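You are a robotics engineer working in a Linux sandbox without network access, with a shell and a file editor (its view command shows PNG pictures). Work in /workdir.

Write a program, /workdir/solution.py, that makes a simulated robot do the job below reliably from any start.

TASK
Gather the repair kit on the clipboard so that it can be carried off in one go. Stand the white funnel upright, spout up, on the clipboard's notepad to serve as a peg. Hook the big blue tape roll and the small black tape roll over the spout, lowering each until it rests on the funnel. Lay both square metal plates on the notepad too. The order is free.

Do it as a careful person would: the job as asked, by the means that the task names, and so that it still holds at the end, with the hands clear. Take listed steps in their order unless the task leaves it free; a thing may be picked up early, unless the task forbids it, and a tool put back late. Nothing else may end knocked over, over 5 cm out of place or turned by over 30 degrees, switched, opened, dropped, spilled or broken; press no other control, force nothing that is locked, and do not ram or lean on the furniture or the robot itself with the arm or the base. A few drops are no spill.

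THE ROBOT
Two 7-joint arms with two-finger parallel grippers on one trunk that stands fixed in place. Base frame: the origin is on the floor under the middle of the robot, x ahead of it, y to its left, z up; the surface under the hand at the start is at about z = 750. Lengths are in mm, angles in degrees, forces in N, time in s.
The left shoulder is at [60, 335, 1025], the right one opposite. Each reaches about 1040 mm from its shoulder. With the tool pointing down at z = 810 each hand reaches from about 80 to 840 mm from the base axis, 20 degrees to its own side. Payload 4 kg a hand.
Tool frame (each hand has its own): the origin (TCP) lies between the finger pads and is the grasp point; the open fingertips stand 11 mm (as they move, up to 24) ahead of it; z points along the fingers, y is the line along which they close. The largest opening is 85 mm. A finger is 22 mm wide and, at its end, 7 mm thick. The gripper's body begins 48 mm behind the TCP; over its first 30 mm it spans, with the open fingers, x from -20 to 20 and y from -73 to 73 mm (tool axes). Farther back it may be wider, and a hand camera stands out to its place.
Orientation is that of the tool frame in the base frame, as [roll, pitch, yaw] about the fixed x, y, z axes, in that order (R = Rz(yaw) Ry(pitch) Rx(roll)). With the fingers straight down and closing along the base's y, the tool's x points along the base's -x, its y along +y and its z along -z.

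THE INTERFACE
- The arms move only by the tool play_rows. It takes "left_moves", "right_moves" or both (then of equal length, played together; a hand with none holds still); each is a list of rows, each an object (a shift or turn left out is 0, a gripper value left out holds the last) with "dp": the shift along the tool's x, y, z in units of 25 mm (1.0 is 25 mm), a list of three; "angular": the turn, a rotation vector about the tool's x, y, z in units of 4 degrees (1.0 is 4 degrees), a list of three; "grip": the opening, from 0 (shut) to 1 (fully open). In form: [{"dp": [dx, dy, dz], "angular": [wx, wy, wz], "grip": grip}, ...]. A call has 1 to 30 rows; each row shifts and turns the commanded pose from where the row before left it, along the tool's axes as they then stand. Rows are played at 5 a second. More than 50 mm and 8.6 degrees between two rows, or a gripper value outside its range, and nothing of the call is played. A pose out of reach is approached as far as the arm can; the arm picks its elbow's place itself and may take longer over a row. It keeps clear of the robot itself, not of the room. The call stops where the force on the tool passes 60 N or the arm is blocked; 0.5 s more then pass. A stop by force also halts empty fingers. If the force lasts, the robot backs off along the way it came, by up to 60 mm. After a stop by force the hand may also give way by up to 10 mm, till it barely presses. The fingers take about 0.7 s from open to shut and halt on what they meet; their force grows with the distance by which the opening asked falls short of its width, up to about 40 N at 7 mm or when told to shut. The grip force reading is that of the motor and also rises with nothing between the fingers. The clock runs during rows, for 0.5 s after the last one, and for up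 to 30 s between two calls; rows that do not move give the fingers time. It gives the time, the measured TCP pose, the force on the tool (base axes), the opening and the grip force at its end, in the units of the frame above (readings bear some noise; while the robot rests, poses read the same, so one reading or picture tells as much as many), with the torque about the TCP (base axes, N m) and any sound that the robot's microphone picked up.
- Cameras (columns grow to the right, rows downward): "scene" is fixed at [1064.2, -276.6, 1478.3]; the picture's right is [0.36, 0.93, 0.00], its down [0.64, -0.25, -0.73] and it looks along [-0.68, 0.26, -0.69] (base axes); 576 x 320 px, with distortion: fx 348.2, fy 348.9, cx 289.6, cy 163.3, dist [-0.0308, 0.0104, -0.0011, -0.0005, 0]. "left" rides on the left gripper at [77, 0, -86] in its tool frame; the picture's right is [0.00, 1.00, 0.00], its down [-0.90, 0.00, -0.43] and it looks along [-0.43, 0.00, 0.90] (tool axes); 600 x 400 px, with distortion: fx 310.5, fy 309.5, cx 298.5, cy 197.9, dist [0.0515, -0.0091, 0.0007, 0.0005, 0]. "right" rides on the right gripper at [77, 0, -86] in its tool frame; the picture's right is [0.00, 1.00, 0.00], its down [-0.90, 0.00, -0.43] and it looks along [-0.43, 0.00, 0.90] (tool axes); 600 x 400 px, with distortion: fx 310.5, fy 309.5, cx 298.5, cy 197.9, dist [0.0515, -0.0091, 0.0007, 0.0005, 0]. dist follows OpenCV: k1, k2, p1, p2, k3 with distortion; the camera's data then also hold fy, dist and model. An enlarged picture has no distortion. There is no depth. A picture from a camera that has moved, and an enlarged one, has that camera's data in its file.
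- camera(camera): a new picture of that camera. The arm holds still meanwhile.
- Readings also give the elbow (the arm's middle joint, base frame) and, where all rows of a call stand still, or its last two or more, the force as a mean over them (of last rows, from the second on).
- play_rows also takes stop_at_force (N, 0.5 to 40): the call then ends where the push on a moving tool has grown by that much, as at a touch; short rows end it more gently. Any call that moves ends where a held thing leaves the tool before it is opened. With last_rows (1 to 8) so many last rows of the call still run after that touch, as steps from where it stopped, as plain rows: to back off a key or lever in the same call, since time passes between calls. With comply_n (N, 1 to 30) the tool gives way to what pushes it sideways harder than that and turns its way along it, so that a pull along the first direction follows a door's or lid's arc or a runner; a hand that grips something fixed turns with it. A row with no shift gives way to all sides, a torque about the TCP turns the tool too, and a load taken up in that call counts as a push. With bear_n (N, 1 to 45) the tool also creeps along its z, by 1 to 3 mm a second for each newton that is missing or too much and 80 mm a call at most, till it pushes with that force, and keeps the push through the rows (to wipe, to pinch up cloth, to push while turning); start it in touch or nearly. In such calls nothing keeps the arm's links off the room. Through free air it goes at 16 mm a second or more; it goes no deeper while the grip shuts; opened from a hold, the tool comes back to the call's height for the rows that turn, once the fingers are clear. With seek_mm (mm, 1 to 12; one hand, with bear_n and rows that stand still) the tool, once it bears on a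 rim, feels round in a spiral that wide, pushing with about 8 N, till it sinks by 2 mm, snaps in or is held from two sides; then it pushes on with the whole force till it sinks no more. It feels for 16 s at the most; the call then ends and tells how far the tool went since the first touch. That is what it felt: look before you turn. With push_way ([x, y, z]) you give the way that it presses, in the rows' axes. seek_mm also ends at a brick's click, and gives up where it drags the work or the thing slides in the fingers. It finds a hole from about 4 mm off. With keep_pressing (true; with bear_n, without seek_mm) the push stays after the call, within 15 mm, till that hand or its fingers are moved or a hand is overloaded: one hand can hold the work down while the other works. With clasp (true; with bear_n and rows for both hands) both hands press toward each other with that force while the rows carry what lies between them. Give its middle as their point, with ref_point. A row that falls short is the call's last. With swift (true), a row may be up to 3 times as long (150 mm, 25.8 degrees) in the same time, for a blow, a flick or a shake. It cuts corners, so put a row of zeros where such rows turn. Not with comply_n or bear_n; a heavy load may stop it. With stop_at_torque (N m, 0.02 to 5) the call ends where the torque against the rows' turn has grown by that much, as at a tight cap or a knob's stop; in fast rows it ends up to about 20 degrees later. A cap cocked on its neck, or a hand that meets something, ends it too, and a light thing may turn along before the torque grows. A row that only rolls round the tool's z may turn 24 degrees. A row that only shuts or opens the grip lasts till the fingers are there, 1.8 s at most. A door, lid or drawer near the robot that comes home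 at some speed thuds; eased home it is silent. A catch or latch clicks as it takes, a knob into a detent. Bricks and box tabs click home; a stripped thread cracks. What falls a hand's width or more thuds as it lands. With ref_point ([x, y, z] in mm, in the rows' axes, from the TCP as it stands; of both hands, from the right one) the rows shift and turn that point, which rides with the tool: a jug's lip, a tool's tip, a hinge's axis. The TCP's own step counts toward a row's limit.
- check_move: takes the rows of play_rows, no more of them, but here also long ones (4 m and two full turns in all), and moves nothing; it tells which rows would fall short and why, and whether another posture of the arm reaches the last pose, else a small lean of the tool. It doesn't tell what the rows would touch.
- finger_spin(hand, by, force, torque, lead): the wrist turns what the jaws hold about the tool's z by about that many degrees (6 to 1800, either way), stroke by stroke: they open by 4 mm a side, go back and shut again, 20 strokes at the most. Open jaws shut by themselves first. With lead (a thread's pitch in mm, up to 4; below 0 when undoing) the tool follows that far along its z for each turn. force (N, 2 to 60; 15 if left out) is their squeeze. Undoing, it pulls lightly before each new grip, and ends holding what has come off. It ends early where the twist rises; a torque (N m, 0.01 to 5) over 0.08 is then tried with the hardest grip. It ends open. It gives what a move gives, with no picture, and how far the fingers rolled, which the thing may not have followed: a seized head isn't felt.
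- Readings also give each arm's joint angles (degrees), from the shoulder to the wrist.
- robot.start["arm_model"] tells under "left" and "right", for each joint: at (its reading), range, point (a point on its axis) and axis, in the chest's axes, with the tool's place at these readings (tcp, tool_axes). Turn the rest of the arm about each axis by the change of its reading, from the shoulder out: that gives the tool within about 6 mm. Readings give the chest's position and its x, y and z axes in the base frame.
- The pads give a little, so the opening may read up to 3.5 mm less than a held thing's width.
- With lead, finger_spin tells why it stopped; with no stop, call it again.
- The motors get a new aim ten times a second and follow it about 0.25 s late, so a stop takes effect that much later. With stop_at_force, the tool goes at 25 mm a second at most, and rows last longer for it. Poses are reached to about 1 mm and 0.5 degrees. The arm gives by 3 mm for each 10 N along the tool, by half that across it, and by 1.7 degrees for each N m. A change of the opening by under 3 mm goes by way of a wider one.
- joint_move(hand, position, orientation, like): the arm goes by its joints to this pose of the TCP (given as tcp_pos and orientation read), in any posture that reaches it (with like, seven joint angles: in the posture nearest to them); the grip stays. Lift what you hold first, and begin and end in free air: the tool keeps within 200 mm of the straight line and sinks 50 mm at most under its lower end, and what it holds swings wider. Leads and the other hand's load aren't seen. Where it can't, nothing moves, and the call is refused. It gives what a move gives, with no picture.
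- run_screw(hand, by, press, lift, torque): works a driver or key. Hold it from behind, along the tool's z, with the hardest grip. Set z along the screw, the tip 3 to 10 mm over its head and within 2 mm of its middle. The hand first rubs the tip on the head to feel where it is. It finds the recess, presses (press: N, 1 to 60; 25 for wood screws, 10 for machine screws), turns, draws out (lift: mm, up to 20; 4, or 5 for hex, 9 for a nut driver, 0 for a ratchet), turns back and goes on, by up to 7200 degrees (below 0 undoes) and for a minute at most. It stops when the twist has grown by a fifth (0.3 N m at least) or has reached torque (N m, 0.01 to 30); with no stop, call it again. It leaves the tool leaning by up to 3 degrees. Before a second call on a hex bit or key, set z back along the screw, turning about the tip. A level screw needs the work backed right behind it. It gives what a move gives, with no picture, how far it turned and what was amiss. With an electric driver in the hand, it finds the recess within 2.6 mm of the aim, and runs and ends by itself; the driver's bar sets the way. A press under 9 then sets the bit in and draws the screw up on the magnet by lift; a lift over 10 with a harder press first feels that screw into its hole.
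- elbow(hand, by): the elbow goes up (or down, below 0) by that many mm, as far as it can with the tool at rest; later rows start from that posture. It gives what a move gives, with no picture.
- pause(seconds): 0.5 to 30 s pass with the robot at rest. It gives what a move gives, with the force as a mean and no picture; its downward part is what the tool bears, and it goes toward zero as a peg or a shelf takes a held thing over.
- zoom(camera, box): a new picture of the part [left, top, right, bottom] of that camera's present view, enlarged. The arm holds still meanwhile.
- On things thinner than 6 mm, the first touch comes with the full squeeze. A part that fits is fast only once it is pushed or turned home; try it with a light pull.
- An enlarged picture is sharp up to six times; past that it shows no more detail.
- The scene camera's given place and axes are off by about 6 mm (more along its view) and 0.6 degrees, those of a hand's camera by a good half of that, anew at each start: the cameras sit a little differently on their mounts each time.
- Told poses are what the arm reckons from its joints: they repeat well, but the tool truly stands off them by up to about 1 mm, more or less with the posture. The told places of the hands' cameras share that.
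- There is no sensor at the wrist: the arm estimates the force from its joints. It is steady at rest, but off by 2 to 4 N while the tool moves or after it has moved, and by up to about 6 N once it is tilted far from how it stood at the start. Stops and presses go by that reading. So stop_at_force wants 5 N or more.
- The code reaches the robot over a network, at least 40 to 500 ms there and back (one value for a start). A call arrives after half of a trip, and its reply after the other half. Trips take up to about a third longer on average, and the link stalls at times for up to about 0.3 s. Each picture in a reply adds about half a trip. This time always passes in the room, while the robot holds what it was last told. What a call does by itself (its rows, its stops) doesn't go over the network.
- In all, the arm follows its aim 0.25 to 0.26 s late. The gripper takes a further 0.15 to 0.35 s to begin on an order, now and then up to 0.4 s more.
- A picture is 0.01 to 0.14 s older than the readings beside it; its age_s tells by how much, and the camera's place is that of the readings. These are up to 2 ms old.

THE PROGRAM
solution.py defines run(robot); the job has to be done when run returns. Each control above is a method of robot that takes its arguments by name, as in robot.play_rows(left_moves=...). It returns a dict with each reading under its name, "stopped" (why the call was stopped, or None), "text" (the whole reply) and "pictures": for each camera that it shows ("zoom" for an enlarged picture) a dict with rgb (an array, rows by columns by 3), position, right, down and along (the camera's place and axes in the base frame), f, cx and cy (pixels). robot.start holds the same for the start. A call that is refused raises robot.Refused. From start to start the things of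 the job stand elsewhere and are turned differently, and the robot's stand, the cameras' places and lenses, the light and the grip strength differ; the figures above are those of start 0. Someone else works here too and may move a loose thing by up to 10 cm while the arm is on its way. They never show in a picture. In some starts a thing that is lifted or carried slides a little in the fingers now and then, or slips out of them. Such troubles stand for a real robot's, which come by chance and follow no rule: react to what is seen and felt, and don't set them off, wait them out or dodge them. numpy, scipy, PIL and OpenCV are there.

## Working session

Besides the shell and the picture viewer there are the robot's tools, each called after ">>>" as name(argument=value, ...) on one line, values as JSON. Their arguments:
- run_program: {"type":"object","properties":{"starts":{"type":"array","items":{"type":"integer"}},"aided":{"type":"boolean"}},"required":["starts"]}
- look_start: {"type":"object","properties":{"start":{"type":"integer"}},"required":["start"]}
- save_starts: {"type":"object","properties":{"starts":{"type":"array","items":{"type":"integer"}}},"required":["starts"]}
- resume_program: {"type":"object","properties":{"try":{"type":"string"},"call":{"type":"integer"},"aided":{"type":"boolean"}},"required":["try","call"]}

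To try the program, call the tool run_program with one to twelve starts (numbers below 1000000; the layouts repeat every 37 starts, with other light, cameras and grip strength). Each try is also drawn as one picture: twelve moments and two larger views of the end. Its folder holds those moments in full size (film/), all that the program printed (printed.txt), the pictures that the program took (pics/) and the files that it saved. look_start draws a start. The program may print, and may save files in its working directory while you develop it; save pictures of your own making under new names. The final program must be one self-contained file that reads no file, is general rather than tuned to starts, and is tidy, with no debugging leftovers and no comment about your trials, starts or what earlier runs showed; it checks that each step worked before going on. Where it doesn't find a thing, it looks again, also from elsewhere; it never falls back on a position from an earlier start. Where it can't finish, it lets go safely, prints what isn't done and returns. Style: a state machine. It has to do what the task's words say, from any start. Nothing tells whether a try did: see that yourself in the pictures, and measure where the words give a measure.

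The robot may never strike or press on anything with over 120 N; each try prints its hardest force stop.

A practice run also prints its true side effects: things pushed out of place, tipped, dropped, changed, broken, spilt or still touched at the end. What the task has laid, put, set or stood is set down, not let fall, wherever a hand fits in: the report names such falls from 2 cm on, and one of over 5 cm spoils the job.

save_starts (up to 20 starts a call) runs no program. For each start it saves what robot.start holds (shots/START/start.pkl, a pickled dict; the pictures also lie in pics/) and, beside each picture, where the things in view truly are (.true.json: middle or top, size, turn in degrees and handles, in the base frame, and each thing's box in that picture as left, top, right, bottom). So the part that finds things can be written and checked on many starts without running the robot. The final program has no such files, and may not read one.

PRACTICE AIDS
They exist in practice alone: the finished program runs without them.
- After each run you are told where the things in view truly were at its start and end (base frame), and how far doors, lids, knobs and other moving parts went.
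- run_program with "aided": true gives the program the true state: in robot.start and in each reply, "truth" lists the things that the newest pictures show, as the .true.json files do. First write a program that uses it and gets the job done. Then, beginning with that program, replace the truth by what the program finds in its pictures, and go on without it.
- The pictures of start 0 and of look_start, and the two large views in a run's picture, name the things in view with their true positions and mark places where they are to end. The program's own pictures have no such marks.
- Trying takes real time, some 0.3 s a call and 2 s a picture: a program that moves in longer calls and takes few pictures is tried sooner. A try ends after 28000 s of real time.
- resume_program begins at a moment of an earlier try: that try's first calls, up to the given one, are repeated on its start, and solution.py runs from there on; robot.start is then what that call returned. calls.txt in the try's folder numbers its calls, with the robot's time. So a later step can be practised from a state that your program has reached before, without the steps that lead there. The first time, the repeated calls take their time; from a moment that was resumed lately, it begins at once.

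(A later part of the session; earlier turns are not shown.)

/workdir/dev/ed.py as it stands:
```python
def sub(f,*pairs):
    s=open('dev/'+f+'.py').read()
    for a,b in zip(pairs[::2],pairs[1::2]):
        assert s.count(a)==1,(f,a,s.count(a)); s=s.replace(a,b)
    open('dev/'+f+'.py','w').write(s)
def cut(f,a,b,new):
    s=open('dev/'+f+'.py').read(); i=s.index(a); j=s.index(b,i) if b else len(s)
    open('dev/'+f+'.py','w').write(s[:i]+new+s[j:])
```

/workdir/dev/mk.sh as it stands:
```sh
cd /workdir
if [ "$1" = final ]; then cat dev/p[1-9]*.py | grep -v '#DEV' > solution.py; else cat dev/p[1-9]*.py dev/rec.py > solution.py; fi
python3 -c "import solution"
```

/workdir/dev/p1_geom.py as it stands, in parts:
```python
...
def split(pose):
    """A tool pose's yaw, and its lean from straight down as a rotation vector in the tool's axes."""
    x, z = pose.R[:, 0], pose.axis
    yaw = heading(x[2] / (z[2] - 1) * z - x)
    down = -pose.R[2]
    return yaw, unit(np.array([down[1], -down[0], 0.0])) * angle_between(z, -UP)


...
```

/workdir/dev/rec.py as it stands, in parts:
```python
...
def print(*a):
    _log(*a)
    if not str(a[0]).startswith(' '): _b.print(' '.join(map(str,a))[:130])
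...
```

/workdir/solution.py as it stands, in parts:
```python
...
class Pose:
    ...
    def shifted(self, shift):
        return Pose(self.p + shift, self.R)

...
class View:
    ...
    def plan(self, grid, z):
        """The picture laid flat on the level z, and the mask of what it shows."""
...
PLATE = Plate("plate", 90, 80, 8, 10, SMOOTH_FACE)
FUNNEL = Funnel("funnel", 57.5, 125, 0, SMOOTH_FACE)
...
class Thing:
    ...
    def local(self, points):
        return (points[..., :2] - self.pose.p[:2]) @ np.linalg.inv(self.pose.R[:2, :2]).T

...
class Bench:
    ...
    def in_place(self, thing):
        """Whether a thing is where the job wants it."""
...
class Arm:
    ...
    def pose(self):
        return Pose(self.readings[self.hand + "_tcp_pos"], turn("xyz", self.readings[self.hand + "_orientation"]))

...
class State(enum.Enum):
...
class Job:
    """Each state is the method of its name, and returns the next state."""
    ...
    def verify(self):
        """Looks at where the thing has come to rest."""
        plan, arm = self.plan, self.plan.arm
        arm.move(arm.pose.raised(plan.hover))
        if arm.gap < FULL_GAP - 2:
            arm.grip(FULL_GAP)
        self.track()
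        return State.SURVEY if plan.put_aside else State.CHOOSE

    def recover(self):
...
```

View /tmp/m1019.png

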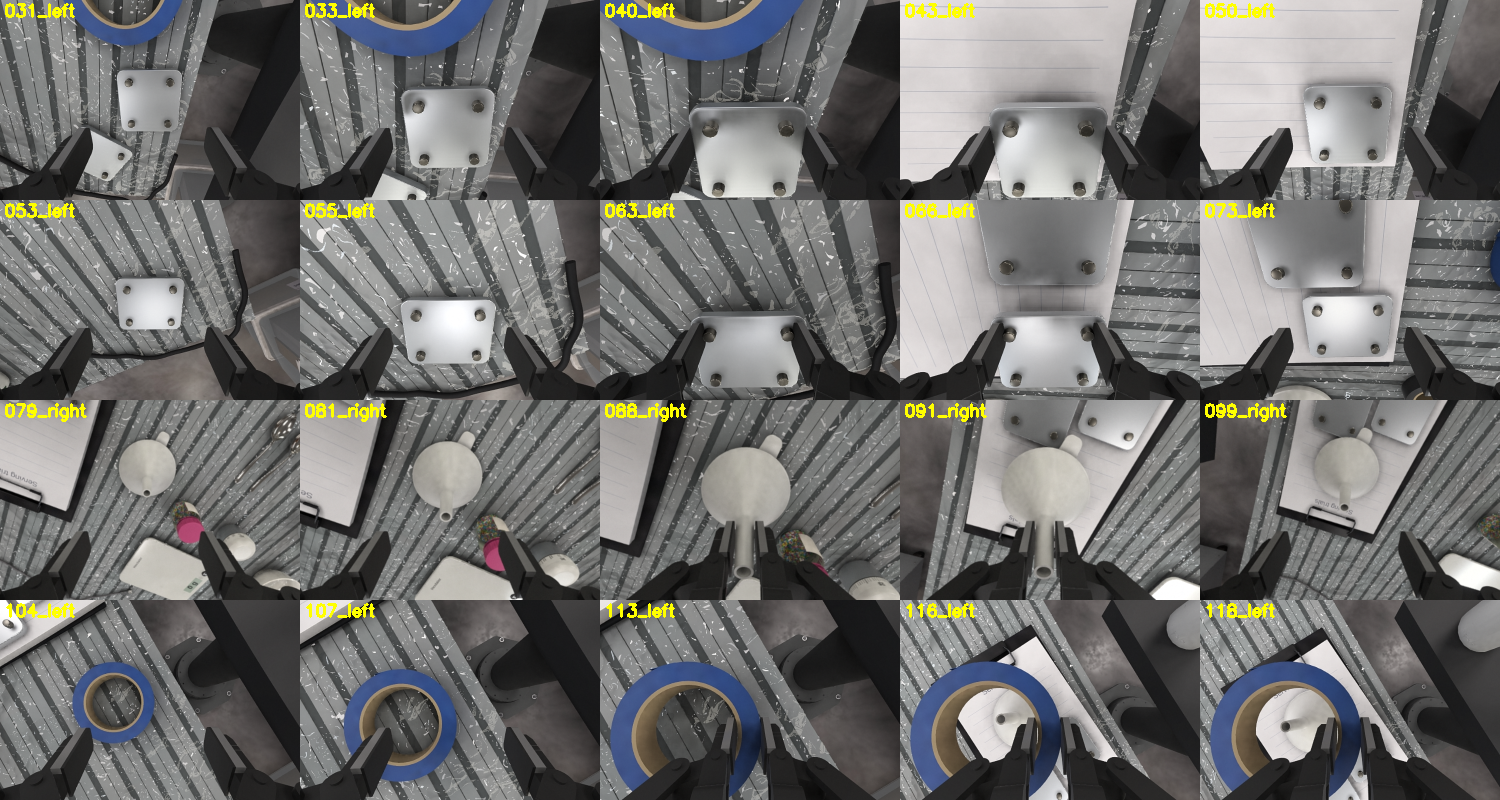

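```bash
cd /workdir && python3 - <<'E'
import glob,re,collections
r=collections.defaultdict(list)
for f in sorted(glob.glob('runs/*/dev.txt')):
    if int(f[5:8])<10: continue
    L=open(f).read().split('\n'); sh=None
    for i,l in enumerate(L):
        m=re.match(r'\s+plan (plate|funnel|blue|black)',l)
        if m: sh=m[1]
        m=re.match(r'\s+lower (\w+) (\S+)',l)
        if m:
            g=[x for x in L[i+1:i+3] if 'gap' in x]
            r[sh].append((float(m[2]),g[0].split()[1] if g else None,f[5:-8].replace('_start','/')))
for k in('plate','funnel'):
    v=sorted(r[k]); print(k,len(v),'min',v[:2],'med',v[len(v)//2],'top',v[-9:])
E
sed -n '24,40p' runs/019_start1004/calls.txt | tr '\n' ';'; python3 - <<'E'
import cv2,numpy as np
t=[]
for n in '029_right 031_right 073_right 075_right 082_right 137_left 140_left 176_left 178_left 185_left'.split():
    im=cv2.resize(cv2.imread(f'/workdir/runs/019_start1004/pics/{n}.png'),(330,220),interpolation=cv2.INTER_AREA); cv2.putText(im,n,(4,16),0,.55,(0,255,255),2); t.append(im)
cv2.imwrite('/tmp/m1004.png',np.vstack([np.hstack(t[:5]),np.hstack(t[5:])]))
E
```

```text
plate 69 min [(-2.9, '80.1', '014/30'), (-2.9, '80.2', '012/20')] med (-1.8, '80.0', '017/69') top [(1.6, '79.9', '013/27'), (1.6, '79.9', '016/68'), (2.6, '80.0', '012/12'), (2.7, '79.9', '012/20'), (3.3, '80.0', '016/50'), (3.3, '80.1', '016/45'), (4.0, '80.0', '015/42'), (4.5, '80.0', '016/41'), (4.6, '79.9', '016/53')]
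funnel 33 min [(-2.6, '17.6', '011/18'), (-1.4, '17.6', '016/50')] med (0.9, '18.1', '012/10') top [(1.9, '18.0', '014/33'), (2.2, '17.7', '013/26'), (2.8, '17.6', '013/23'), (3.4, '18.0', '015/34'), (4.0, '17.3', '012/19'), (4.4, '17.9', '013/26'), (4.9, '15.2', '015/35'), (5.5, '17.9', '013/26'), (11.2, '16.0', '012/21')]
24 50.5 s play_rows;25 50.6 s camera;26 51.8 s play_rows;27 52.8 s play_rows;28 55.1 s play_rows;29 56.1 s play_rows;30 57.9 s play_rows;31 60.1 s play_rows;32 61.1 s play_rows;33 66.3 s play_rows;34 67.5 s play_rows;35 73.4 s play_rows;36 73.5 s camera;37 73.6 s camera;38 76.6 s play_rows;39 79.5 s play_rows;40 79.6 s camera;
```

View /tmp/m1004.png

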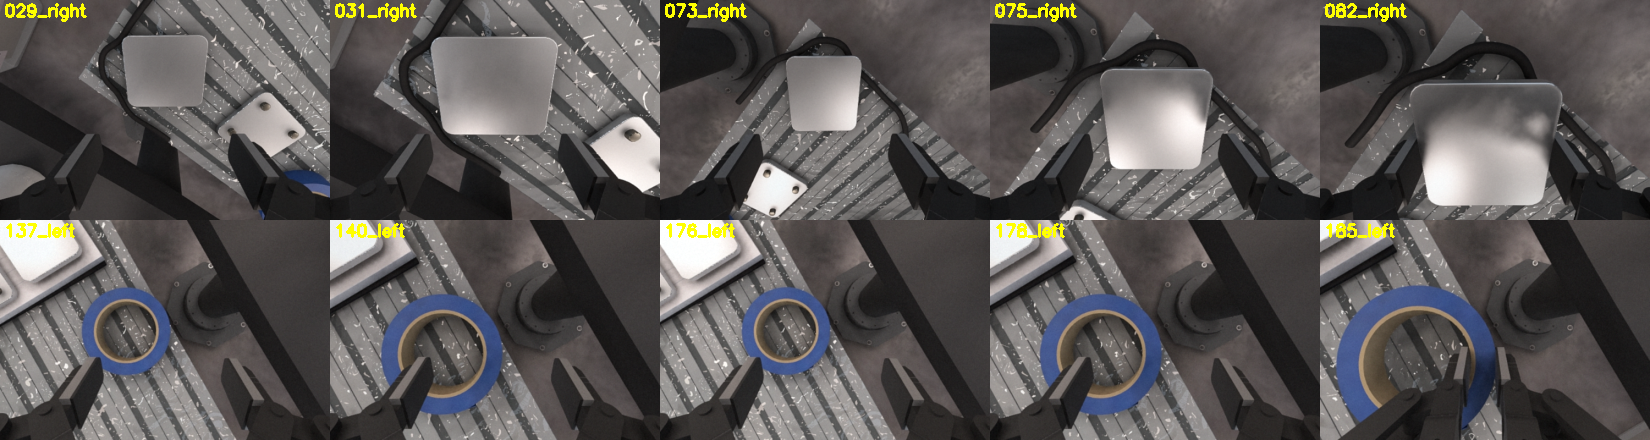

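```bash
cd /workdir && python3 - <<'E'
import sys; sys.path.insert(0,'dev')
from ed import sub
sub('p8_job','''        """Looks at where the thing has come to rest."""
''','''        """Looks at where the thing has come to rest; the funnel is surveyed too, before it has to bear the rolls."""
''','''        return State.SURVEY if plan.put_aside else State.CHOOSE
''','''        settled = self.bench.in_place(plan.thing) and plan.thing.shape is not FUNNEL
        return State.CHOOSE if settled else State.SURVEY
''')
E
cat > dev/shift.py <<'E'

# ---- dev: the first plate ends up elsewhere than the program believes
_sh={}
_app=Job.approach; _ver=Job.verify
def _a(s):
    if not _sh and s.plan.thing.shape is PLATE:
        rng=_st['rng']; _sh['t']=s.plan.target; loc=s.bench.pad.local(s.plan.target.p); sg=-np.sign(loc[1])
        d=[(-45,20*sg),(-75,35*sg),(-15,45*sg),(-50,60*sg)][int(rng.integers(4))]
        s.plan.target=s.plan.target.shifted(s.bench.pad.pose.R@np.array([*d,0.]))
        print('SHIFT',d)
    return _app(s)
def _v(s):
    r=_ver(s)
    if _sh.get('t'): s.plan.thing.pose=_sh['t']; _sh['t']=None; return State.CHOOSE
    return r
Job.approach=_a; Job.verify=_v
E
sh dev/mk.sh && cat dev/shift.py >> solution.py && python3 -c "import solution"; cat dev/s.sh
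```

```text
# short state log
for d in "$@"; do echo "== $d"; grep '^> \(survey\|recover\)\|^[a-zA-Z]\|DROP\|   plan\|   \* .*False\|   lower' $d/dev.txt | grep -v 'tilt 0.0 False' | cut -c1-150; done
```

>>> run_program(starts=[1000,1003,1015,1018,1024], aided=true)

```text
start 1000: the program ran to its end; ended at 568 s after 262 calls; force stops 0; side effects: none; picture: runs/021_start1000/film.png
truly, at the start (base frame, mm): funnel middle [691.0, -136.0, 812.0], turned -123.0 degrees; notepad middle [438.0, -260.0, 760.0], turned 94.0 degrees; masking tape middle [427.0, 10.0, 762.0], turned 150.0 degrees; insulating tape middle [623.0, 81.0, 759.0], turned -109.0 degrees; adapter plate middle [345.0, 150.0, 757.0], turned 98.0 degrees; adapter plate middle [440.0, 270.0, 757.0], turned -88.0 degrees; spray bottle trigger middle [787.0, 250.0, 975.0], turned to -0.0 degrees (shut 0.0, open 20.0); spray bottle middle [750.0, 250.0, 885.0], turned -180.0 degrees; lid middle [830.0, 150.0, 958.0], turned 90.0 degrees; hex key middle [690.0, 70.0, 752.0], turned 100.0 degrees; lid middle [850.0, 50.0, 958.0], turned 90.0 degrees; clipboard middle [447.0, -275.0, 756.0], turned 92.0 degrees; chocolate mix bottle middle [830.0, 150.0, 856.0], turned 90.0 degrees; clipboard clip middle [451.0, -394.0, 769.0], turned to -0.4 degrees (shut 0.0, open 45.0); vanilla mix bottle middle [850.0, 50.0, 856.0], turned 90.0 degrees; black air line middle [367.0, 341.0, 659.0]
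truly, at the end (base frame, mm): funnel middle [438.0, -304.0, 828.0], turned -133.0 degrees; notepad middle [438.0, -260.0, 760.0], turned 94.0 degrees; masking tape middle [445.0, -297.0, 813.0], turned 153.0 degrees; insulating tape middle [445.0, -296.0, 837.0], turned -95.0 degrees; adapter plate middle [482.0, -161.0, 773.0], turned 93.0 degrees; adapter plate middle [382.0, -172.0, 773.0], turned -86.0 degrees; grey data lead middle [521.0, -755.0, 752.0]; clipboard clip middle [451.0, -394.0, 769.0], turned to -0.4 degrees (shut 0.0, open 45.0)
truly, parts that move: spray bottle trigger turns from 0 (shut) to 20 (open) degrees: -0 at the start, -0 to -0 on the way, -0 at the end; clipboard clip turns from 0 (shut) to 45 (open) degrees: -0.4 at the start, -0.6 to -0.4 on the way, -0.4 at the end; dial turns from 0 (shut) to 355 (open) degrees: 0 at the start, 0 to 0 on the way, 0 at the end
SHIFT (-50, np.float64(-60.0))
carry: stopped in row 15 (right hand): the held thing left the tool; the commanded pose is now the measured one
approach: the plate is not where it was expected
carry: stopped in row 14 (right hand): the held thing left the tool; the commanded pose is now the measured one
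The repair kit is gathered on the clipboard.

start 1003: the program ran to its end; ended at 723 s after 331 calls; force stops 0; side effects: none; picture: runs/021_start1003/film.png
truly, at the start (base frame, mm): funnel middle [694.0, -69.0, 812.0], turned -12.0 degrees; notepad middle [438.0, -260.0, 760.0], turned 94.0 degrees; masking tape middle [557.0, 117.0, 762.0], turned 158.0 degrees; insulating tape middle [570.0, 0.0, 759.0], turned 90.0 degrees; adapter plate middle [360.0, 92.0, 757.0], turned 134.0 degrees; adapter plate middle [470.0, 197.0, 757.0], turned -162.0 degrees; clipboard middle [447.0, -275.0, 756.0], turned 92.0 degrees; clipboard clip middle [451.0, -395.0, 769.0], turned to -0.4 degrees (shut 0.0, open 45.0); lid middle [780.0, -280.0, 829.0], turned 90.0 degrees; black air line middle [406.0, 305.0, 753.0]; spray bottle trigger middle [787.0, 250.0, 975.0], turned to -0.0 degrees (shut 0.0, open 20.0); sprinkle jar middle [780.0, -280.0, 791.0], turned 90.0 degrees; spray bottle middle [750.0, 250.0, 885.0], turned 180.0 degrees; lid middle [830.0, 150.0, 958.0], turned 90.0 degrees
truly, at the end (base frame, mm): funnel middle [447.0, -299.0, 828.0], turned -18.0 degrees; notepad middle [438.0, -260.0, 760.0], turned 93.0 degrees; masking tape middle [438.0, -296.0, 811.0], turned 162.0 degrees; insulating tape middle [438.0, -295.0, 837.0], turned 89.0 degrees; adapter plate middle [485.0, -164.0, 773.0], turned -176.0 degrees; adapter plate middle [384.0, -172.0, 773.0], turned -176.0 degrees; grey data lead middle [521.0, -755.0, 752.0]; clipboard clip middle [451.0, -395.0, 769.0], turned to -0.4 degrees (shut 0.0, open 45.0); black air line middle [406.0, 305.0, 753.0]
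truly, parts that move: clipboard clip turns from 0 (shut) to 45 (open) degrees: -0.4 at the start, -0.6 to -0.4 on the way, -0.4 at the end; spray bottle trigger turns from 0 (shut) to 20 (open) degrees: -0 at the start, -0 to -0 on the way, -0 at the end; dial turns from 0 (shut) to 355 (open) degrees: 0 at the start, 0 to 0 on the way, 0 at the end
SHIFT (-50, np.float64(-60.0))
verify: the plate is not where it was expected
grasp: stopped in row 4 (left hand): the held thing left the tool; the commanded pose is now the measured one
carry: stopped in row 8 (left hand): the held thing left the tool; the commanded pose is now the measured one
The repair kit is gathered on the clipboard.

start 1015: the program ran to its end; ended at 1467 s after 615 calls; force stops 0; side effects: none; picture: runs/021_start1015/film.png
truly, at the start (base frame, mm): funnel middle [701.0, -299.0, 812.0], turned -177.0 degrees; notepad middle [488.0, -310.0, 760.0], turned 94.0 degrees; masking tape middle [460.0, -7.0, 762.0], turned 86.0 degrees; insulating tape middle [753.0, -71.0, 759.0], turned 8.0 degrees; adapter plate middle [606.0, 89.0, 757.0], turned 71.0 degrees; adapter plate middle [486.0, 206.0, 757.0], turned 50.0 degrees; clipboard clip middle [501.0, -444.0, 769.0], turned to -0.4 degrees (shut 0.0, open 45.0); clipboard middle [497.0, -325.0, 756.0], turned 92.0 degrees; black air line middle [455.0, 252.0, 753.0]; spray bottle trigger middle [837.0, 200.0, 975.0], turned to -0.0 degrees (shut 0.0, open 20.0); lid middle [830.0, -330.0, 829.0], turned 90.0 degrees; spray bottle middle [800.0, 200.0, 885.0], turned -180.0 degrees; hex key middle [740.0, 20.0, 752.0], turned 100.0 degrees; sprinkle jar middle [830.0, -330.0, 791.0], turned 90.0 degrees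; lid middle [880.0, 100.0, 958.0], turned 90.0 degrees
truly, at the end (base frame, mm): funnel middle [482.0, -343.0, 828.0], turned 176.0 degrees; notepad middle [488.0, -310.0, 760.0], turned 94.0 degrees; masking tape middle [493.0, -344.0, 812.0], turned 93.0 degrees; insulating tape middle [492.0, -344.0, 837.0], turned 5.0 degrees; adapter plate middle [600.0, 61.0, 757.0], turned 66.0 degrees; adapter plate middle [482.0, -233.0, 773.0], turned 3.0 degrees; clipboard clip middle [501.0, -444.0, 769.0], turned to -0.4 degrees (shut 0.0, open 45.0); grey data lead middle [571.0, -805.0, 752.0]
truly, parts that move: clipboard clip turns from 0 (shut) to 45 (open) degrees: -0.4 at the start, -0.4 to -0.4 on the way, -0.4 at the end; spray bottle trigger turns from 0 (shut) to 20 (open) degrees: -0 at the start, -0 to -0 on the way, -0 at the end; dial turns from 0 (shut) to 355 (open) degrees: 0 at the start, 0 to 0 on the way, 0 at the end; kitchen scale tare button slides from 0 (shut) to 2 (open) mm: -0 at the start, -0 to -0 on the way, -0 at the end
SHIFT (-15, np.float64(-45.0))
carry: stopped in row 8 (right hand): the held thing left the tool; the commanded pose is now the measured one
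carry: stopped in row 10 (right hand): the held thing left the tool; the commanded pose is now the measured one
choose: no way to get: plate on the notepad
choose: no way to get: plate on the notepad
choose: no way to get: plate on the notepad
choose: no way to get: plate on the notepad
choose: no way to get: plate on the notepad
choose: no way to get: plate on the notepad
choose: no way to get: plate on the notepad
choose: no way to get: plate on the notepad
choose: no way to get: plate on the notepad
choose: no way to get: plate on the notepad
choose: no way to get: plate on the notepad
choose: no way to get: plate on the notepad
choose: no way to get: plate on the notepad
choose: no way to get: plate on the notepad
choose: no way to get: plate on the notepad
choose: no way to get: plate on the notepad
choose: no way to get: plate on the notepad
choose: no way to get: plate on the notepad
choose: no way to get: plate on the notepad
Not done: plate on the notepad

start 1018: the program ran to its end; ended at 2815 s after 1278 calls; force stops 5, the hardest at 87 N; side effects: none; picture: runs/021_start1018/film.png
truly, at the start (base frame, mm): funnel middle [735.0, -160.0, 812.0], turned -90.0 degrees; notepad middle [438.0, -260.0, 760.0], turned 94.0 degrees; masking tape middle [457.0, -27.0, 762.0], turned 5.0 degrees; insulating tape middle [618.0, -20.0, 759.0], turned 103.0 degrees; adapter plate middle [371.0, 114.0, 757.0], turned 74.0 degrees; adapter plate middle [518.0, 216.0, 757.0], turned 8.0 degrees; clipboard middle [447.0, -275.0, 756.0], turned 92.0 degrees; clipboard clip middle [451.0, -394.0, 769.0], turned to -0.4 degrees (shut 0.0, open 45.0); lid middle [780.0, -280.0, 829.0], turned 90.0 degrees; spray bottle trigger middle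 [787.0, 250.0, 975.0], turned to -0.0 degrees (shut 0.0, open 20.0); lid middle [830.0, 150.0, 958.0], turned 90.0 degrees; black air line middle [405.0, 302.0, 753.0]; sprinkle jar middle [780.0, -280.0, 791.0], turned 90.0 degrees; spray bottle middle [750.0, 250.0, 885.0], turned -180.0 degrees; lid middle [850.0, 50.0, 958.0], turned 90.0 degrees; hex key middle [690.0, 70.0, 752.0], turned 100.0 degrees
truly, at the end (base frame, mm): funnel middle [647.0, -50.0, 816.0], turned -98.0 degrees; notepad middle [439.0, -261.0, 760.0], turned 94.0 degrees; masking tape middle [644.0, -38.0, 800.0], turned 23.0 degrees; insulating tape middle [648.0, -40.0, 825.0], turned 114.0 degrees; adapter plate middle [386.0, -170.0, 773.0], turned -176.0 degrees; adapter plate middle [589.0, 27.0, 757.0], turned 2.0 degrees; grey data lead middle [521.0, -755.0, 752.0]; clipboard clip middle [452.0, -395.0, 769.0], turned to -0.4 degrees (shut 0.0, open 45.0); black air line middle [405.0, 302.0, 753.0]
truly, parts that move: clipboard clip turns from 0 (shut) to 45 (open) degrees: -0.4 at the start, -0.6 to -0.4 on the way, -0.4 at the end; spray bottle trigger turns from 0 (shut) to 20 (open) degrees: -0 at the start, -0 to -0 on the way, -0 at the end; dial turns from 0 (shut) to 355 (open) degrees: 0 at the start, 0 to 0 on the way, 0 at the end
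SHIFT (-50, np.float64(-60.0))
verify: the plate is not where it was expected
verify: the plate is not where it was expected
verify: the funnel is not where it was expected
verify: the plate is not where it was expected
verify: the plate is not where it was expected
grasp: the left arm fell short of its goal
choose: no way to get: plate on the notepad
choose: no way to get: plate on the notepad
choose: no way to get: plate on the notepad
choose: no way to get: plate on the notepad
choose: no way to get: plate on the notepad
choose: no way to get: plate on the notepad
choose: no way to get: plate on the notepad
choose: no way to get: plate on the notepad
choose: no way to get: plate on the notepad
carry: stopped in row 12 (right hand): the force on the tool passed its limit at 60 N (the readings are from after the stop); the 
carry: stopped in row 9 (right hand): the force on the tool passed its limit at 67 N (the readings are from after the stop); the c
carry: stopped in row 10 (left hand): the force on the tool passed its limit at 60 N (the readings are from after the stop); the c
carry: stopped in row 3 (left hand): the force on the tool passed its limit at 80 N (the readings are from after the stop); the co
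carry: the left arm fell short of its goal
carry: stopped in row 2 (left hand): the force on the tool passed its limit at 87 N (the readings are from after the stop); the co
Not done: plate on the notepad; funnel upright on the notepad; blue tape roll over the spout; black tape roll over the spout

start 1024: the program ran to its end; ended at 1493 s after 646 calls; force stops 0; side effects: none; picture: runs/021_start1024/film.png
truly, at the start (base frame, mm): funnel middle [669.0, -269.0, 812.0], turned -102.0 degrees; notepad middle [438.0, -260.0, 760.0], turned 94.0 degrees; masking tape middle [393.0, -26.0, 762.0], turned -179.0 degrees; insulating tape middle [590.0, 20.0, 759.0], turned -121.0 degrees; adapter plate middle [401.0, 107.0, 757.0], turned 108.0 degrees; adapter plate middle [423.0, 243.0, 757.0], turned -173.0 degrees; clipboard middle [447.0, -275.0, 756.0], turned 92.0 degrees; lid middle [830.0, 150.0, 958.0], turned 90.0 degrees; spray bottle trigger middle [787.0, 250.0, 975.0], turned to -0.0 degrees (shut 0.0, open 20.0); clipboard clip middle [451.0, -394.0, 769.0], turned to -0.4 degrees (shut 0.0, open 45.0); lid middle [850.0, 50.0, 958.0], turned 90.0 degrees; hex key middle [690.0, 70.0, 752.0], turned 100.0 degrees; spray bottle middle [750.0, 250.0, 885.0], turned -180.0 degrees; lid middle [780.0, -280.0, 829.0], turned 90.0 degrees; chocolate mix bottle middle [830.0, 150.0, 856.0], turned 90.0 degrees; vanilla mix bottle middle [850.0, 50.0, 856.0], turned 90.0 degrees
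truly, at the end (base frame, mm): funnel middle [448.0, -311.0, 832.0], turned -112.0 degrees; notepad middle [438.0, -260.0, 760.0], turned 94.0 degrees; masking tape middle [449.0, -299.0, 816.0], turned -173.0 degrees; insulating tape middle [451.0, -301.0, 842.0], turned -121.0 degrees; adapter plate middle [487.0, -171.0, 777.0], turned -170.0 degrees; adapter plate middle [410.0, -226.0, 773.0], turned -176.0 degrees; grey data lead middle [521.0, -755.0, 752.0]; clipboard clip middle [451.0, -394.0, 769.0], turned to -0.4 degrees (shut 0.0, open 45.0); black air line middle [405.0, 302.0, 753.0]
truly, parts that move: spray bottle trigger turns from 0 (shut) to 20 (open) degrees: -0 at the start, -0 to -0 on the way, -0 at the end; clipboard clip turns from 0 (shut) to 45 (open) degrees: -0.4 at the start, -0.6 to -0.4 on the way, -0.4 at the end; dial turns from 0 (shut) to 355 (open) degrees: 0 at the start, 0 to 0 on the way, 0 at the end
SHIFT (-45, np.float64(-20.0))
choose: no way to get: plate on the notepad
choose: no way to get: plate on the notepad
choose: no way to get: plate on the notepad
choose: no way to get: plate on the notepad
choose: no way to get: plate on the notepad
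choose: no way to get: plate on the notepad
choose: no way to get: plate on the notepad
choose: no way to get: plate on the notepad
choose: no way to get: plate on the notepad
choose: no way to get: plate on the notepad
choose: no way to get: plate on the notepad
choose: no way to get: plate on the notepad
choose: no way to get: plate on the notepad
choose: no way to get: plate on the notepad
choose: no way to get: plate on the notepad
choose: no way to get: plate on the notepad
choose: no way to get: plate on the notepad
choose: no way to get: plate on the notepad
choose: no way to get: plate on the notepad
choose: no way to get: plate on the notepad
choose: no way to get: plate on the notepad
Not done: plate on the notepad
```

```bash
cd /workdir && cat > dev/q.py <<'E'
import sys,re
for d in sys.argv[1:]:
    print('==',d); last=None; cur=[]; out=[]
    def flush():
        global cur,last
        if cur:
            s='  S '+' | '.join(cur); key=re.sub(r'[\d\.\-]','',s)
            if not(out and out[-1].startswith('choose: no') and key==last): out.append(s)
            last=key; cur=[]
    for l in open(d+'/dev.txt'):
        l=l.rstrip(); m=re.match(r'\s+\* (\w+).*\[(.*)\] tilt (\S+) (\w+)',l)
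        if m: cur.append('%s %s t%.0f%s'%(m[1][:3],','.join('%.0f'%float(x) for x in m[2].split()),float(m[3]),'+'*(m[4]=='True'))); continue
        flush()
        m=re.match(r'\s+plan (\w+).* (left|right) cost (\S+) .*-> \[(.*)\]',l)
        if m: out.append('  plan %s %s %s -> %s'%(m[1],m[2][0],m[3],','.join('%.0f'%float(x) for x in m[4].split())))
        elif l.startswith('   lower'): out[-1]+=' low '+l.split()[-1]
        elif re.match('[a-zA-Z]|   DROP',l) and (not out or out[-1]!=l[:70]): out.append(l[:70])
    print('\n'.join(out))
E
python3 dev/q.py runs/021_start1018 runs/021_start1024
```

```text
== runs/021_start1018
  S pla 518,216,758 t0 | pla 371,114,758 t0 | blu 457,-27,775 t0 | bla 618,-19,769 t0 | fun 736,-149,750 t0
  plan plate l 0.5 -> 383,-171,774
SHIFT (-50, np.float64(-60.0)) low -2.0
  plan plate r 0.7 -> 483,-165,774 low 11.8
verify: the plate is not where it was expected
  S pla 484,-163,781 t10 | blu 457,-26,775 t0 | bla 618,-19,769 t0 | fun 736,-149,750 t0
  plan plate l 0.0 -> 383,-171,774 low 11.9
verify: the plate is not where it was expected
  S pla 381,-172,782 t10 | blu 457,-26,775 t0 | bla 618,-19,769 t0 | fun 736,-149,750 t0
  plan plate l 0.0 -> 383,-171,774 low 12.1
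  plan funnel r 0.5 -> 441,-296,766 low 9.1
verify: the funnel is not where it was expected
  S pla 383,-167,782 t10 | blu 457,-27,775 t0 | bla 618,-19,769 t0 | fun 436,-290,774 t8
  plan plate l 0.8 -> 483,-165,774 low 11.1
  plan funnel r 0.0 -> 441,-297,766 low 7.7
  S pla 485,-163,782 t13 | blu 457,-27,775 t0 | bla 618,-19,769 t0 | fun 441,-296,772 t4+
  plan plate l 0.5 -> 483,-165,774 low 12.6
  plan blue l 0.0 -> 441,-296,823 low 5.9
  plan black r 0.0 -> 440,-304,847 low 4.2
  plan black r 0.0 -> 443,-310,847
  S pla 482,-164,784 t15 | blu 443,-306,830 t0+ | bla 444,-308,852 t0+ | fun 442,-308,769 t2+
  plan plate r 2.9 -> 483,-165,774 low 11.4
verify: the plate is not where it was expected
  S pla 485,-163,783 t14 | blu 443,-306,830 t0+ | bla 444,-308,851 t0+ | fun 443,-306,770 t3+
  plan plate l 1.1 -> 383,-171,774 low 10.6
  plan plate l 1.1 -> 383,-171,774
  S pla 383,-174,782 t14 | blu 443,-306,830 t0+ | bla 444,-308,852 t0+ | fun 443,-306,770 t3+
  plan plate l 4.0 -> 483,-165,774 low 2.6
  plan plate l 4.0 -> 483,-165,774
  S pla 484,-165,784 t13 | blu 443,-306,829 t0+ | bla 444,-308,851 t0+ | fun 443,-306,770 t3+
  plan plate r 0.0 -> 483,-165,774 low 13.3
  plan plate r 0.0 -> 483,-165,774
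  S pla 482,-162,783 t13 | blu 444,-306,829 t0+ | bla 444,-309,851 t0+ | fun 443,-306,770 t3+
  plan plate r 0.0 -> 483,-165,774 low 14.6
  plan plate r 0.0 -> 483,-165,774
  S pla 482,-164,783 t12 | blu 444,-306,829 t0+ | bla 444,-309,851 t1+ | fun 444,-306,770 t3+
  plan plate r 0.0 -> 483,-165,774 low 13.9
  plan plate r 0.0 -> 483,-165,774
  S pla 482,-163,783 t13 | blu 445,-307,829 t0+ | bla 445,-310,851 t1+ | fun 445,-307,770 t3+
  plan plate r 0.0 -> 483,-165,774 low 13.2
  plan plate r 0.0 -> 483,-165,774
  S pla 481,-162,783 t12 | blu 445,-307,829 t0+ | bla 446,-309,851 t1+ | fun 445,-307,770 t3+
  plan plate r 0.0 -> 483,-165,774 low 13.6
  plan plate r 0.0 -> 483,-165,774
  S pla 482,-164,783 t13 | blu 446,-307,829 t0+ | bla 446,-310,851 t1+ | fun 446,-307,770 t3+
  plan plate r 0.0 -> 483,-165,774 low 13.4
  plan plate r 0.0 -> 483,-165,774
  S pla 483,-164,783 t13 | blu 446,-307,829 t0+ | bla 446,-310,851 t1+ | fun 446,-307,771 t3+
  plan plate r 0.0 -> 483,-165,774 low 13.1
  plan plate r 0.0 -> 483,-165,774
  S pla 483,-163,782 t12 | blu 446,-308,829 t0+ | bla 446,-310,851 t1+ | fun 446,-307,771 t3+
  plan plate r 0.0 -> 483,-165,774 low 13.5
  plan plate r 0.0 -> 483,-165,774
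  S pla 482,-163,783 t12 | blu 448,-308,829 t0+ | bla 448,-311,851 t2+ | fun 448,-308,770 t3+
  plan plate r 0.0 -> 483,-165,774 low 13.5
  plan plate r 0.0 -> 483,-165,774
  S pla 482,-163,783 t12 | blu 448,-308,829 t0+ | bla 448,-311,851 t2+ | fun 448,-308,770 t3+
  plan plate r 0.0 -> 484,-165,774 low 13.7
  plan plate r 0.0 -> 484,-165,774
  S pla 482,-164,781 t11 | blu 449,-309,829 t0+ | bla 449,-311,851 t1+ | fun 449,-308,770 t3+
  plan plate r 0.0 -> 483,-165,774 low 13.7
verify: the plate is not where it was expected
  S pla 482,-164,782 t10 | blu 451,-309,828 t1+ | bla 451,-312,850 t2+ | fun 451,-308,770 t4+
  plan plate l 0.1 -> 384,-171,774
grasp: the left arm fell short of its goal
  S pla 544,-173,772 t20 | blu 453,-312,830 t1+ | bla 452,-315,852 t2+ | fun 452,-310,770 t4+
  plan plate r 0.1 -> 383,-171,774 low 6.0
  plan plate r 0.1 -> 383,-171,774
  S pla 384,-169,778 t6+ | blu 453,-312,830 t1+ | bla 452,-314,851 t2+ | fun 453,-311,770 t4+
  plan plate r 0.1 -> 383,-171,774
choose: no way to get: plate on the notepad
  plan plate r 0.1 -> 383,-171,774
choose: no way to get: plate on the notepad
  plan plate r 0.1 -> 383,-171,774
choose: no way to get: plate on the notepad
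  plan plate r 0.1 -> 383,-171,774
choose: no way to get: plate on the notepad
  plan plate r 0.1 -> 383,-171,774
choose: no way to get: plate on the notepad
  plan plate r 0.1 -> 383,-171,774
choose: no way to get: plate on the notepad
  plan plate r 0.1 -> 383,-171,774
choose: no way to get: plate on the notepad
  plan plate r 0.1 -> 383,-171,774
choose: no way to get: plate on the notepad
  plan plate r 0.1 -> 383,-171,774
choose: no way to get: plate on the notepad
  S pla 384,-169,778 t6+ | pla 465,-223,774 t0 | blu 453,-312,829 t1 | bla 452,-315,851 t2 | fun 453,-311,770 t4
  plan black r 0.5 -> 480,100,769
carry: stopped in row 12 (right hand): the force on the tool passed it
carry: stopped in row 9 (right hand): the force on the tool passed its
  S pla 368,-65,766 t9 | blu 480,-29,814 t4 | bla 479,-36,839 t10
  plan plate r 1.1 -> 384,-171,774 low -0.3
  S pla 386,-170,774 t0+ | blu 480,-29,814 t4 | bla 479,-36,836 t15
  plan black l 0.0 -> 540,140,769
carry: stopped in row 10 (left hand): the force on the tool passed its
carry: stopped in row 3 (left hand): the force on the tool passed its 
  S pla 386,-169,774 t0+ | blu 528,87,814 t0 | bla 528,82,836 t4 | fun 527,78,750 t0
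  plan black l 0.6 -> 640,-40,769
carry: the left arm fell short of its goal
carry: stopped in row 2 (left hand): the force on the tool passed its 
Not done: plate on the notepad; funnel upright on the notepad; blue ta
== runs/021_start1024
  S pla 423,243,758 t0 | pla 401,107,758 t0 | blu 393,-26,775 t0 | bla 590,20,769 t0 | fun 671,-259,750 t0
  plan plate l 0.0 -> 383,-171,774
SHIFT (-45, np.float64(-20.0)) low -1.4
  plan plate l 0.9 -> 483,-165,774 low 3.2
  plan funnel r 0.9 -> 440,-297,766 low 4.6
  S pla 484,-165,778 t5+ | blu 393,-26,775 t0 | bla 590,20,769 t0 | fun 438,-292,775 t8
  plan funnel r 0.0 -> 440,-297,766 low 3.8
  S pla 484,-166,778 t6+ | blu 393,-26,775 t0 | bla 590,20,769 t0 | fun 441,-288,772 t5+
  plan blue l 0.0 -> 441,-288,824 low 5.4
  plan black r 0.0 -> 446,-296,847 low 2.8
  plan black r 0.0 -> 450,-302,847
  S pla 486,-171,778 t5+ | blu 448,-299,828 t1+ | bla 451,-301,852 t1+ | fun 454,-306,772 t0+
  plan black r 0.0 -> 450,-302,847
choose: no way to get: plate on the notepad
  plan black r 0.0 -> 450,-302,847
choose: no way to get: plate on the notepad
  plan black r 0.0 -> 450,-302,847
choose: no way to get: plate on the notepad
  plan black r 0.0 -> 450,-302,847
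choose: no way to get: plate on the notepad
  plan black r 0.0 -> 450,-302,847
choose: no way to get: plate on the notepad
  plan black r 0.0 -> 450,-302,847
choose: no way to get: plate on the notepad
  plan black r 0.0 -> 450,-302,847
choose: no way to get: plate on the notepad
  plan black r 0.0 -> 450,-302,847
choose: no way to get: plate on the notepad
  plan black r 0.0 -> 450,-302,847
choose: no way to get: plate on the notepad
  plan black r 0.0 -> 450,-302,847
choose: no way to get: plate on the notepad
  plan black r 0.0 -> 450,-302,847
choose: no way to get: plate on the notepad
  plan black r 0.0 -> 450,-302,847
choose: no way to get: plate on the notepad
  plan black r 0.0 -> 450,-302,847
choose: no way to get: plate on the notepad
  plan black r 0.0 -> 450,-302,847
choose: no way to get: plate on the notepad
  plan black r 0.0 -> 450,-302,847
choose: no way to get: plate on the notepad
  plan black r 0.0 -> 450,-302,847
choose: no way to get: plate on the notepad
  plan black r 0.0 -> 450,-302,847
choose: no way to get: plate on the notepad
  plan black r 0.0 -> 450,-302,847
choose: no way to get: plate on the notepad
  plan black r 0.0 -> 450,-302,847
choose: no way to get: plate on the notepad
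  plan black r 0.0 -> 450,-302,847
choose: no way to get: plate on the notepad
  plan black r 0.0 -> 450,-302,847
choose: no way to get: plate on the notepad
Not done: plate on the notepad
```

```bash
cd /workdir && python3 - <<'E'
import re
s=open('dev/q.py').read()
s=s.replace("    print('\\n'.join(out))","""    o=[]
    for l in out:
        if not(l.startswith('choose: no') and l in o) and not(l.startswith('  plan') and 'low' not in l and any(p.startswith(l) for p in o[-3:])): o.append(l)
    print('\\n'.join(o[:45]))""")
open('dev/q.py','w').write(s)
E
python3 dev/q.py runs/021_start1000 runs/021_start1003 runs/021_start1015
```

```text
== runs/021_start1000
  S pla 344,150,758 t0 | pla 439,270,758 t0 | blu 426,10,775 t0 | bla 622,81,769 t0 | fun 695,-128,750 t0
  plan plate r 0.1 -> 382,-170,774
SHIFT (-50, np.float64(-60.0))
carry: stopped in row 15 (right hand): the held thing left the tool; t
  S pla 439,270,758 t0 | pla 403,-96,769 t11 | blu 427,11,775 t0 | bla 623,81,769 t0 | fun 695,-128,750 t0
  plan plate r 7.6 -> 481,-165,774 low -0.7
  plan plate l 0.7 -> 481,-165,774
approach: the plate is not where it was expected
  S pla 490,236,757 t0 | pla 481,-161,773 t0+ | blu 426,11,774 t0 | bla 622,81,768 t0 | fun 696,-128,750 t0
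  plan plate l 0.7 -> 382,-171,773 low 3.1
  plan funnel r 0.2 -> 439,-297,765 low 1.4
  S pla 481,-161,774 t0+ | pla 382,-171,774 t0+ | blu 426,11,775 t0 | bla 622,81,769 t0 | fun 440,-296,766 t0+
  plan blue l 0.0 -> 440,-296,823 low 1.3
  plan black r 0.0 -> 440,-296,847
carry: stopped in row 14 (right hand): the held thing left the tool; t
  S pla 481,-161,774 t0+ | pla 381,-171,774 t0+ | blu 441,-297,825 t0+ | bla 566,-32,769 t0 | fun 441,-297,766 t0+
  plan black r 0.0 -> 441,-297,847 low -0.3
  plan black r 0.0 -> 443,-296,847
  S pla 481,-161,774 t0+ | pla 381,-171,774 t0+ | blu 443,-296,825 t0+ | bla 443,-296,848 t1+ | fun 443,-297,766 t0+
The repair kit is gathered on the clipboard.
== runs/021_start1003
  S pla 470,197,763 t1 | pla 361,92,758 t0 | blu 558,117,775 t0 | bla 571,-0,769 t0 | fun 685,-67,750 t0
  plan plate l 0.5 -> 383,-171,774
SHIFT (-50, np.float64(-60.0)) low 5.2
  plan plate l 0.5 -> 483,-165,774 low 13.0
verify: the plate is not where it was expected
  S pla 483,-163,784 t15 | blu 558,117,775 t0 | bla 570,0,769 t0 | fun 685,-67,750 t0
  plan plate l 0.1 -> 383,-171,774
grasp: stopped in row 4 (left hand): the held thing left the tool; the
  S pla 483,-170,784 t14 | blu 558,117,775 t0 | bla 570,-0,769 t0 | fun 685,-67,750 t0
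carry: stopped in row 8 (left hand): the held thing left the tool; the
  S pla 380,-148,779 t13 | pla 442,-224,779 t1 | blu 557,117,775 t0 | bla 570,-0,769 t0 | fun 685,-67,750 t0
  plan plate r 0.8 -> 420,0,758 low 1.4
  S pla 422,-1,758 t0 | pla 443,-225,779 t1 | blu 557,117,775 t0 | bla 570,-0,769 t0 | fun 685,-67,750 t0
  plan plate l 0.1 -> 383,-171,774 low 4.6
  plan plate r 0.0 -> 483,-165,774 low -1.8
  plan funnel r 0.4 -> 440,-297,766 low -1.1
  S pla 485,-164,774 t0+ | pla 385,-172,780 t1+ | blu 557,117,775 t0 | bla 570,-0,769 t0 | fun 441,-298,766 t0+
  plan blue r 0.0 -> 441,-298,824 low 0.9
  plan black r 0.0 -> 441,-298,847 low 0.7
  plan black r 0.0 -> 438,-296,847
  S pla 385,-172,780 t1+ | pla 485,-164,774 t0+ | blu 438,-296,824 t0+ | bla 438,-296,848 t1+ | fun 437,-296,766 t0+
The repair kit is gathered on the clipboard.
== runs/021_start1015
  S pla 486,206,763 t0 | pla 606,89,758 t0 | blu 460,-7,775 t0 | bla 753,-70,769 t0 | fun 712,-299,750 t0
  plan plate l 4.5 -> 433,-221,774
SHIFT (-15, np.float64(-45.0)) low 3.7
  plan plate r 0.8 -> 532,-215,774
carry: stopped in row 8 (right hand): the held thing left the tool; th
  S pla 599,61,758 t0 | pla 482,-233,778 t3+ | blu 460,-7,776 t0 | bla 753,-71,770 t0 | fun 712,-299,750 t0
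  plan funnel r 0.7 -> 491,-347,766 low 0.8
  S pla 599,61,758 t0 | pla 482,-233,777 t3+ | blu 460,-7,775 t0 | bla 753,-71,769 t0 | fun 490,-348,766 t0+
  plan blue r 0.0 -> 490,-348,824
carry: stopped in row 10 (right hand): the held thing left the tool; t
  S pla 599,61,758 t0 | pla 481,-233,778 t2+ | blu 468,-74,775 t0 | bla 753,-71,769 t0 | fun 490,-349,766 t0+
  plan blue r 0.0 -> 490,-349,824 low 1.3
  plan black r 0.1 -> 490,-348,847 low 0.9
  S pla 599,61,758 t0 | pla 481,-234,779 t3+ | blu 493,-344,824 t1+ | bla 492,-344,846 t0+ | fun 492,-344,766 t0+
choose: no way to get: plate on the notepad
Not done: plate on the notepad
```

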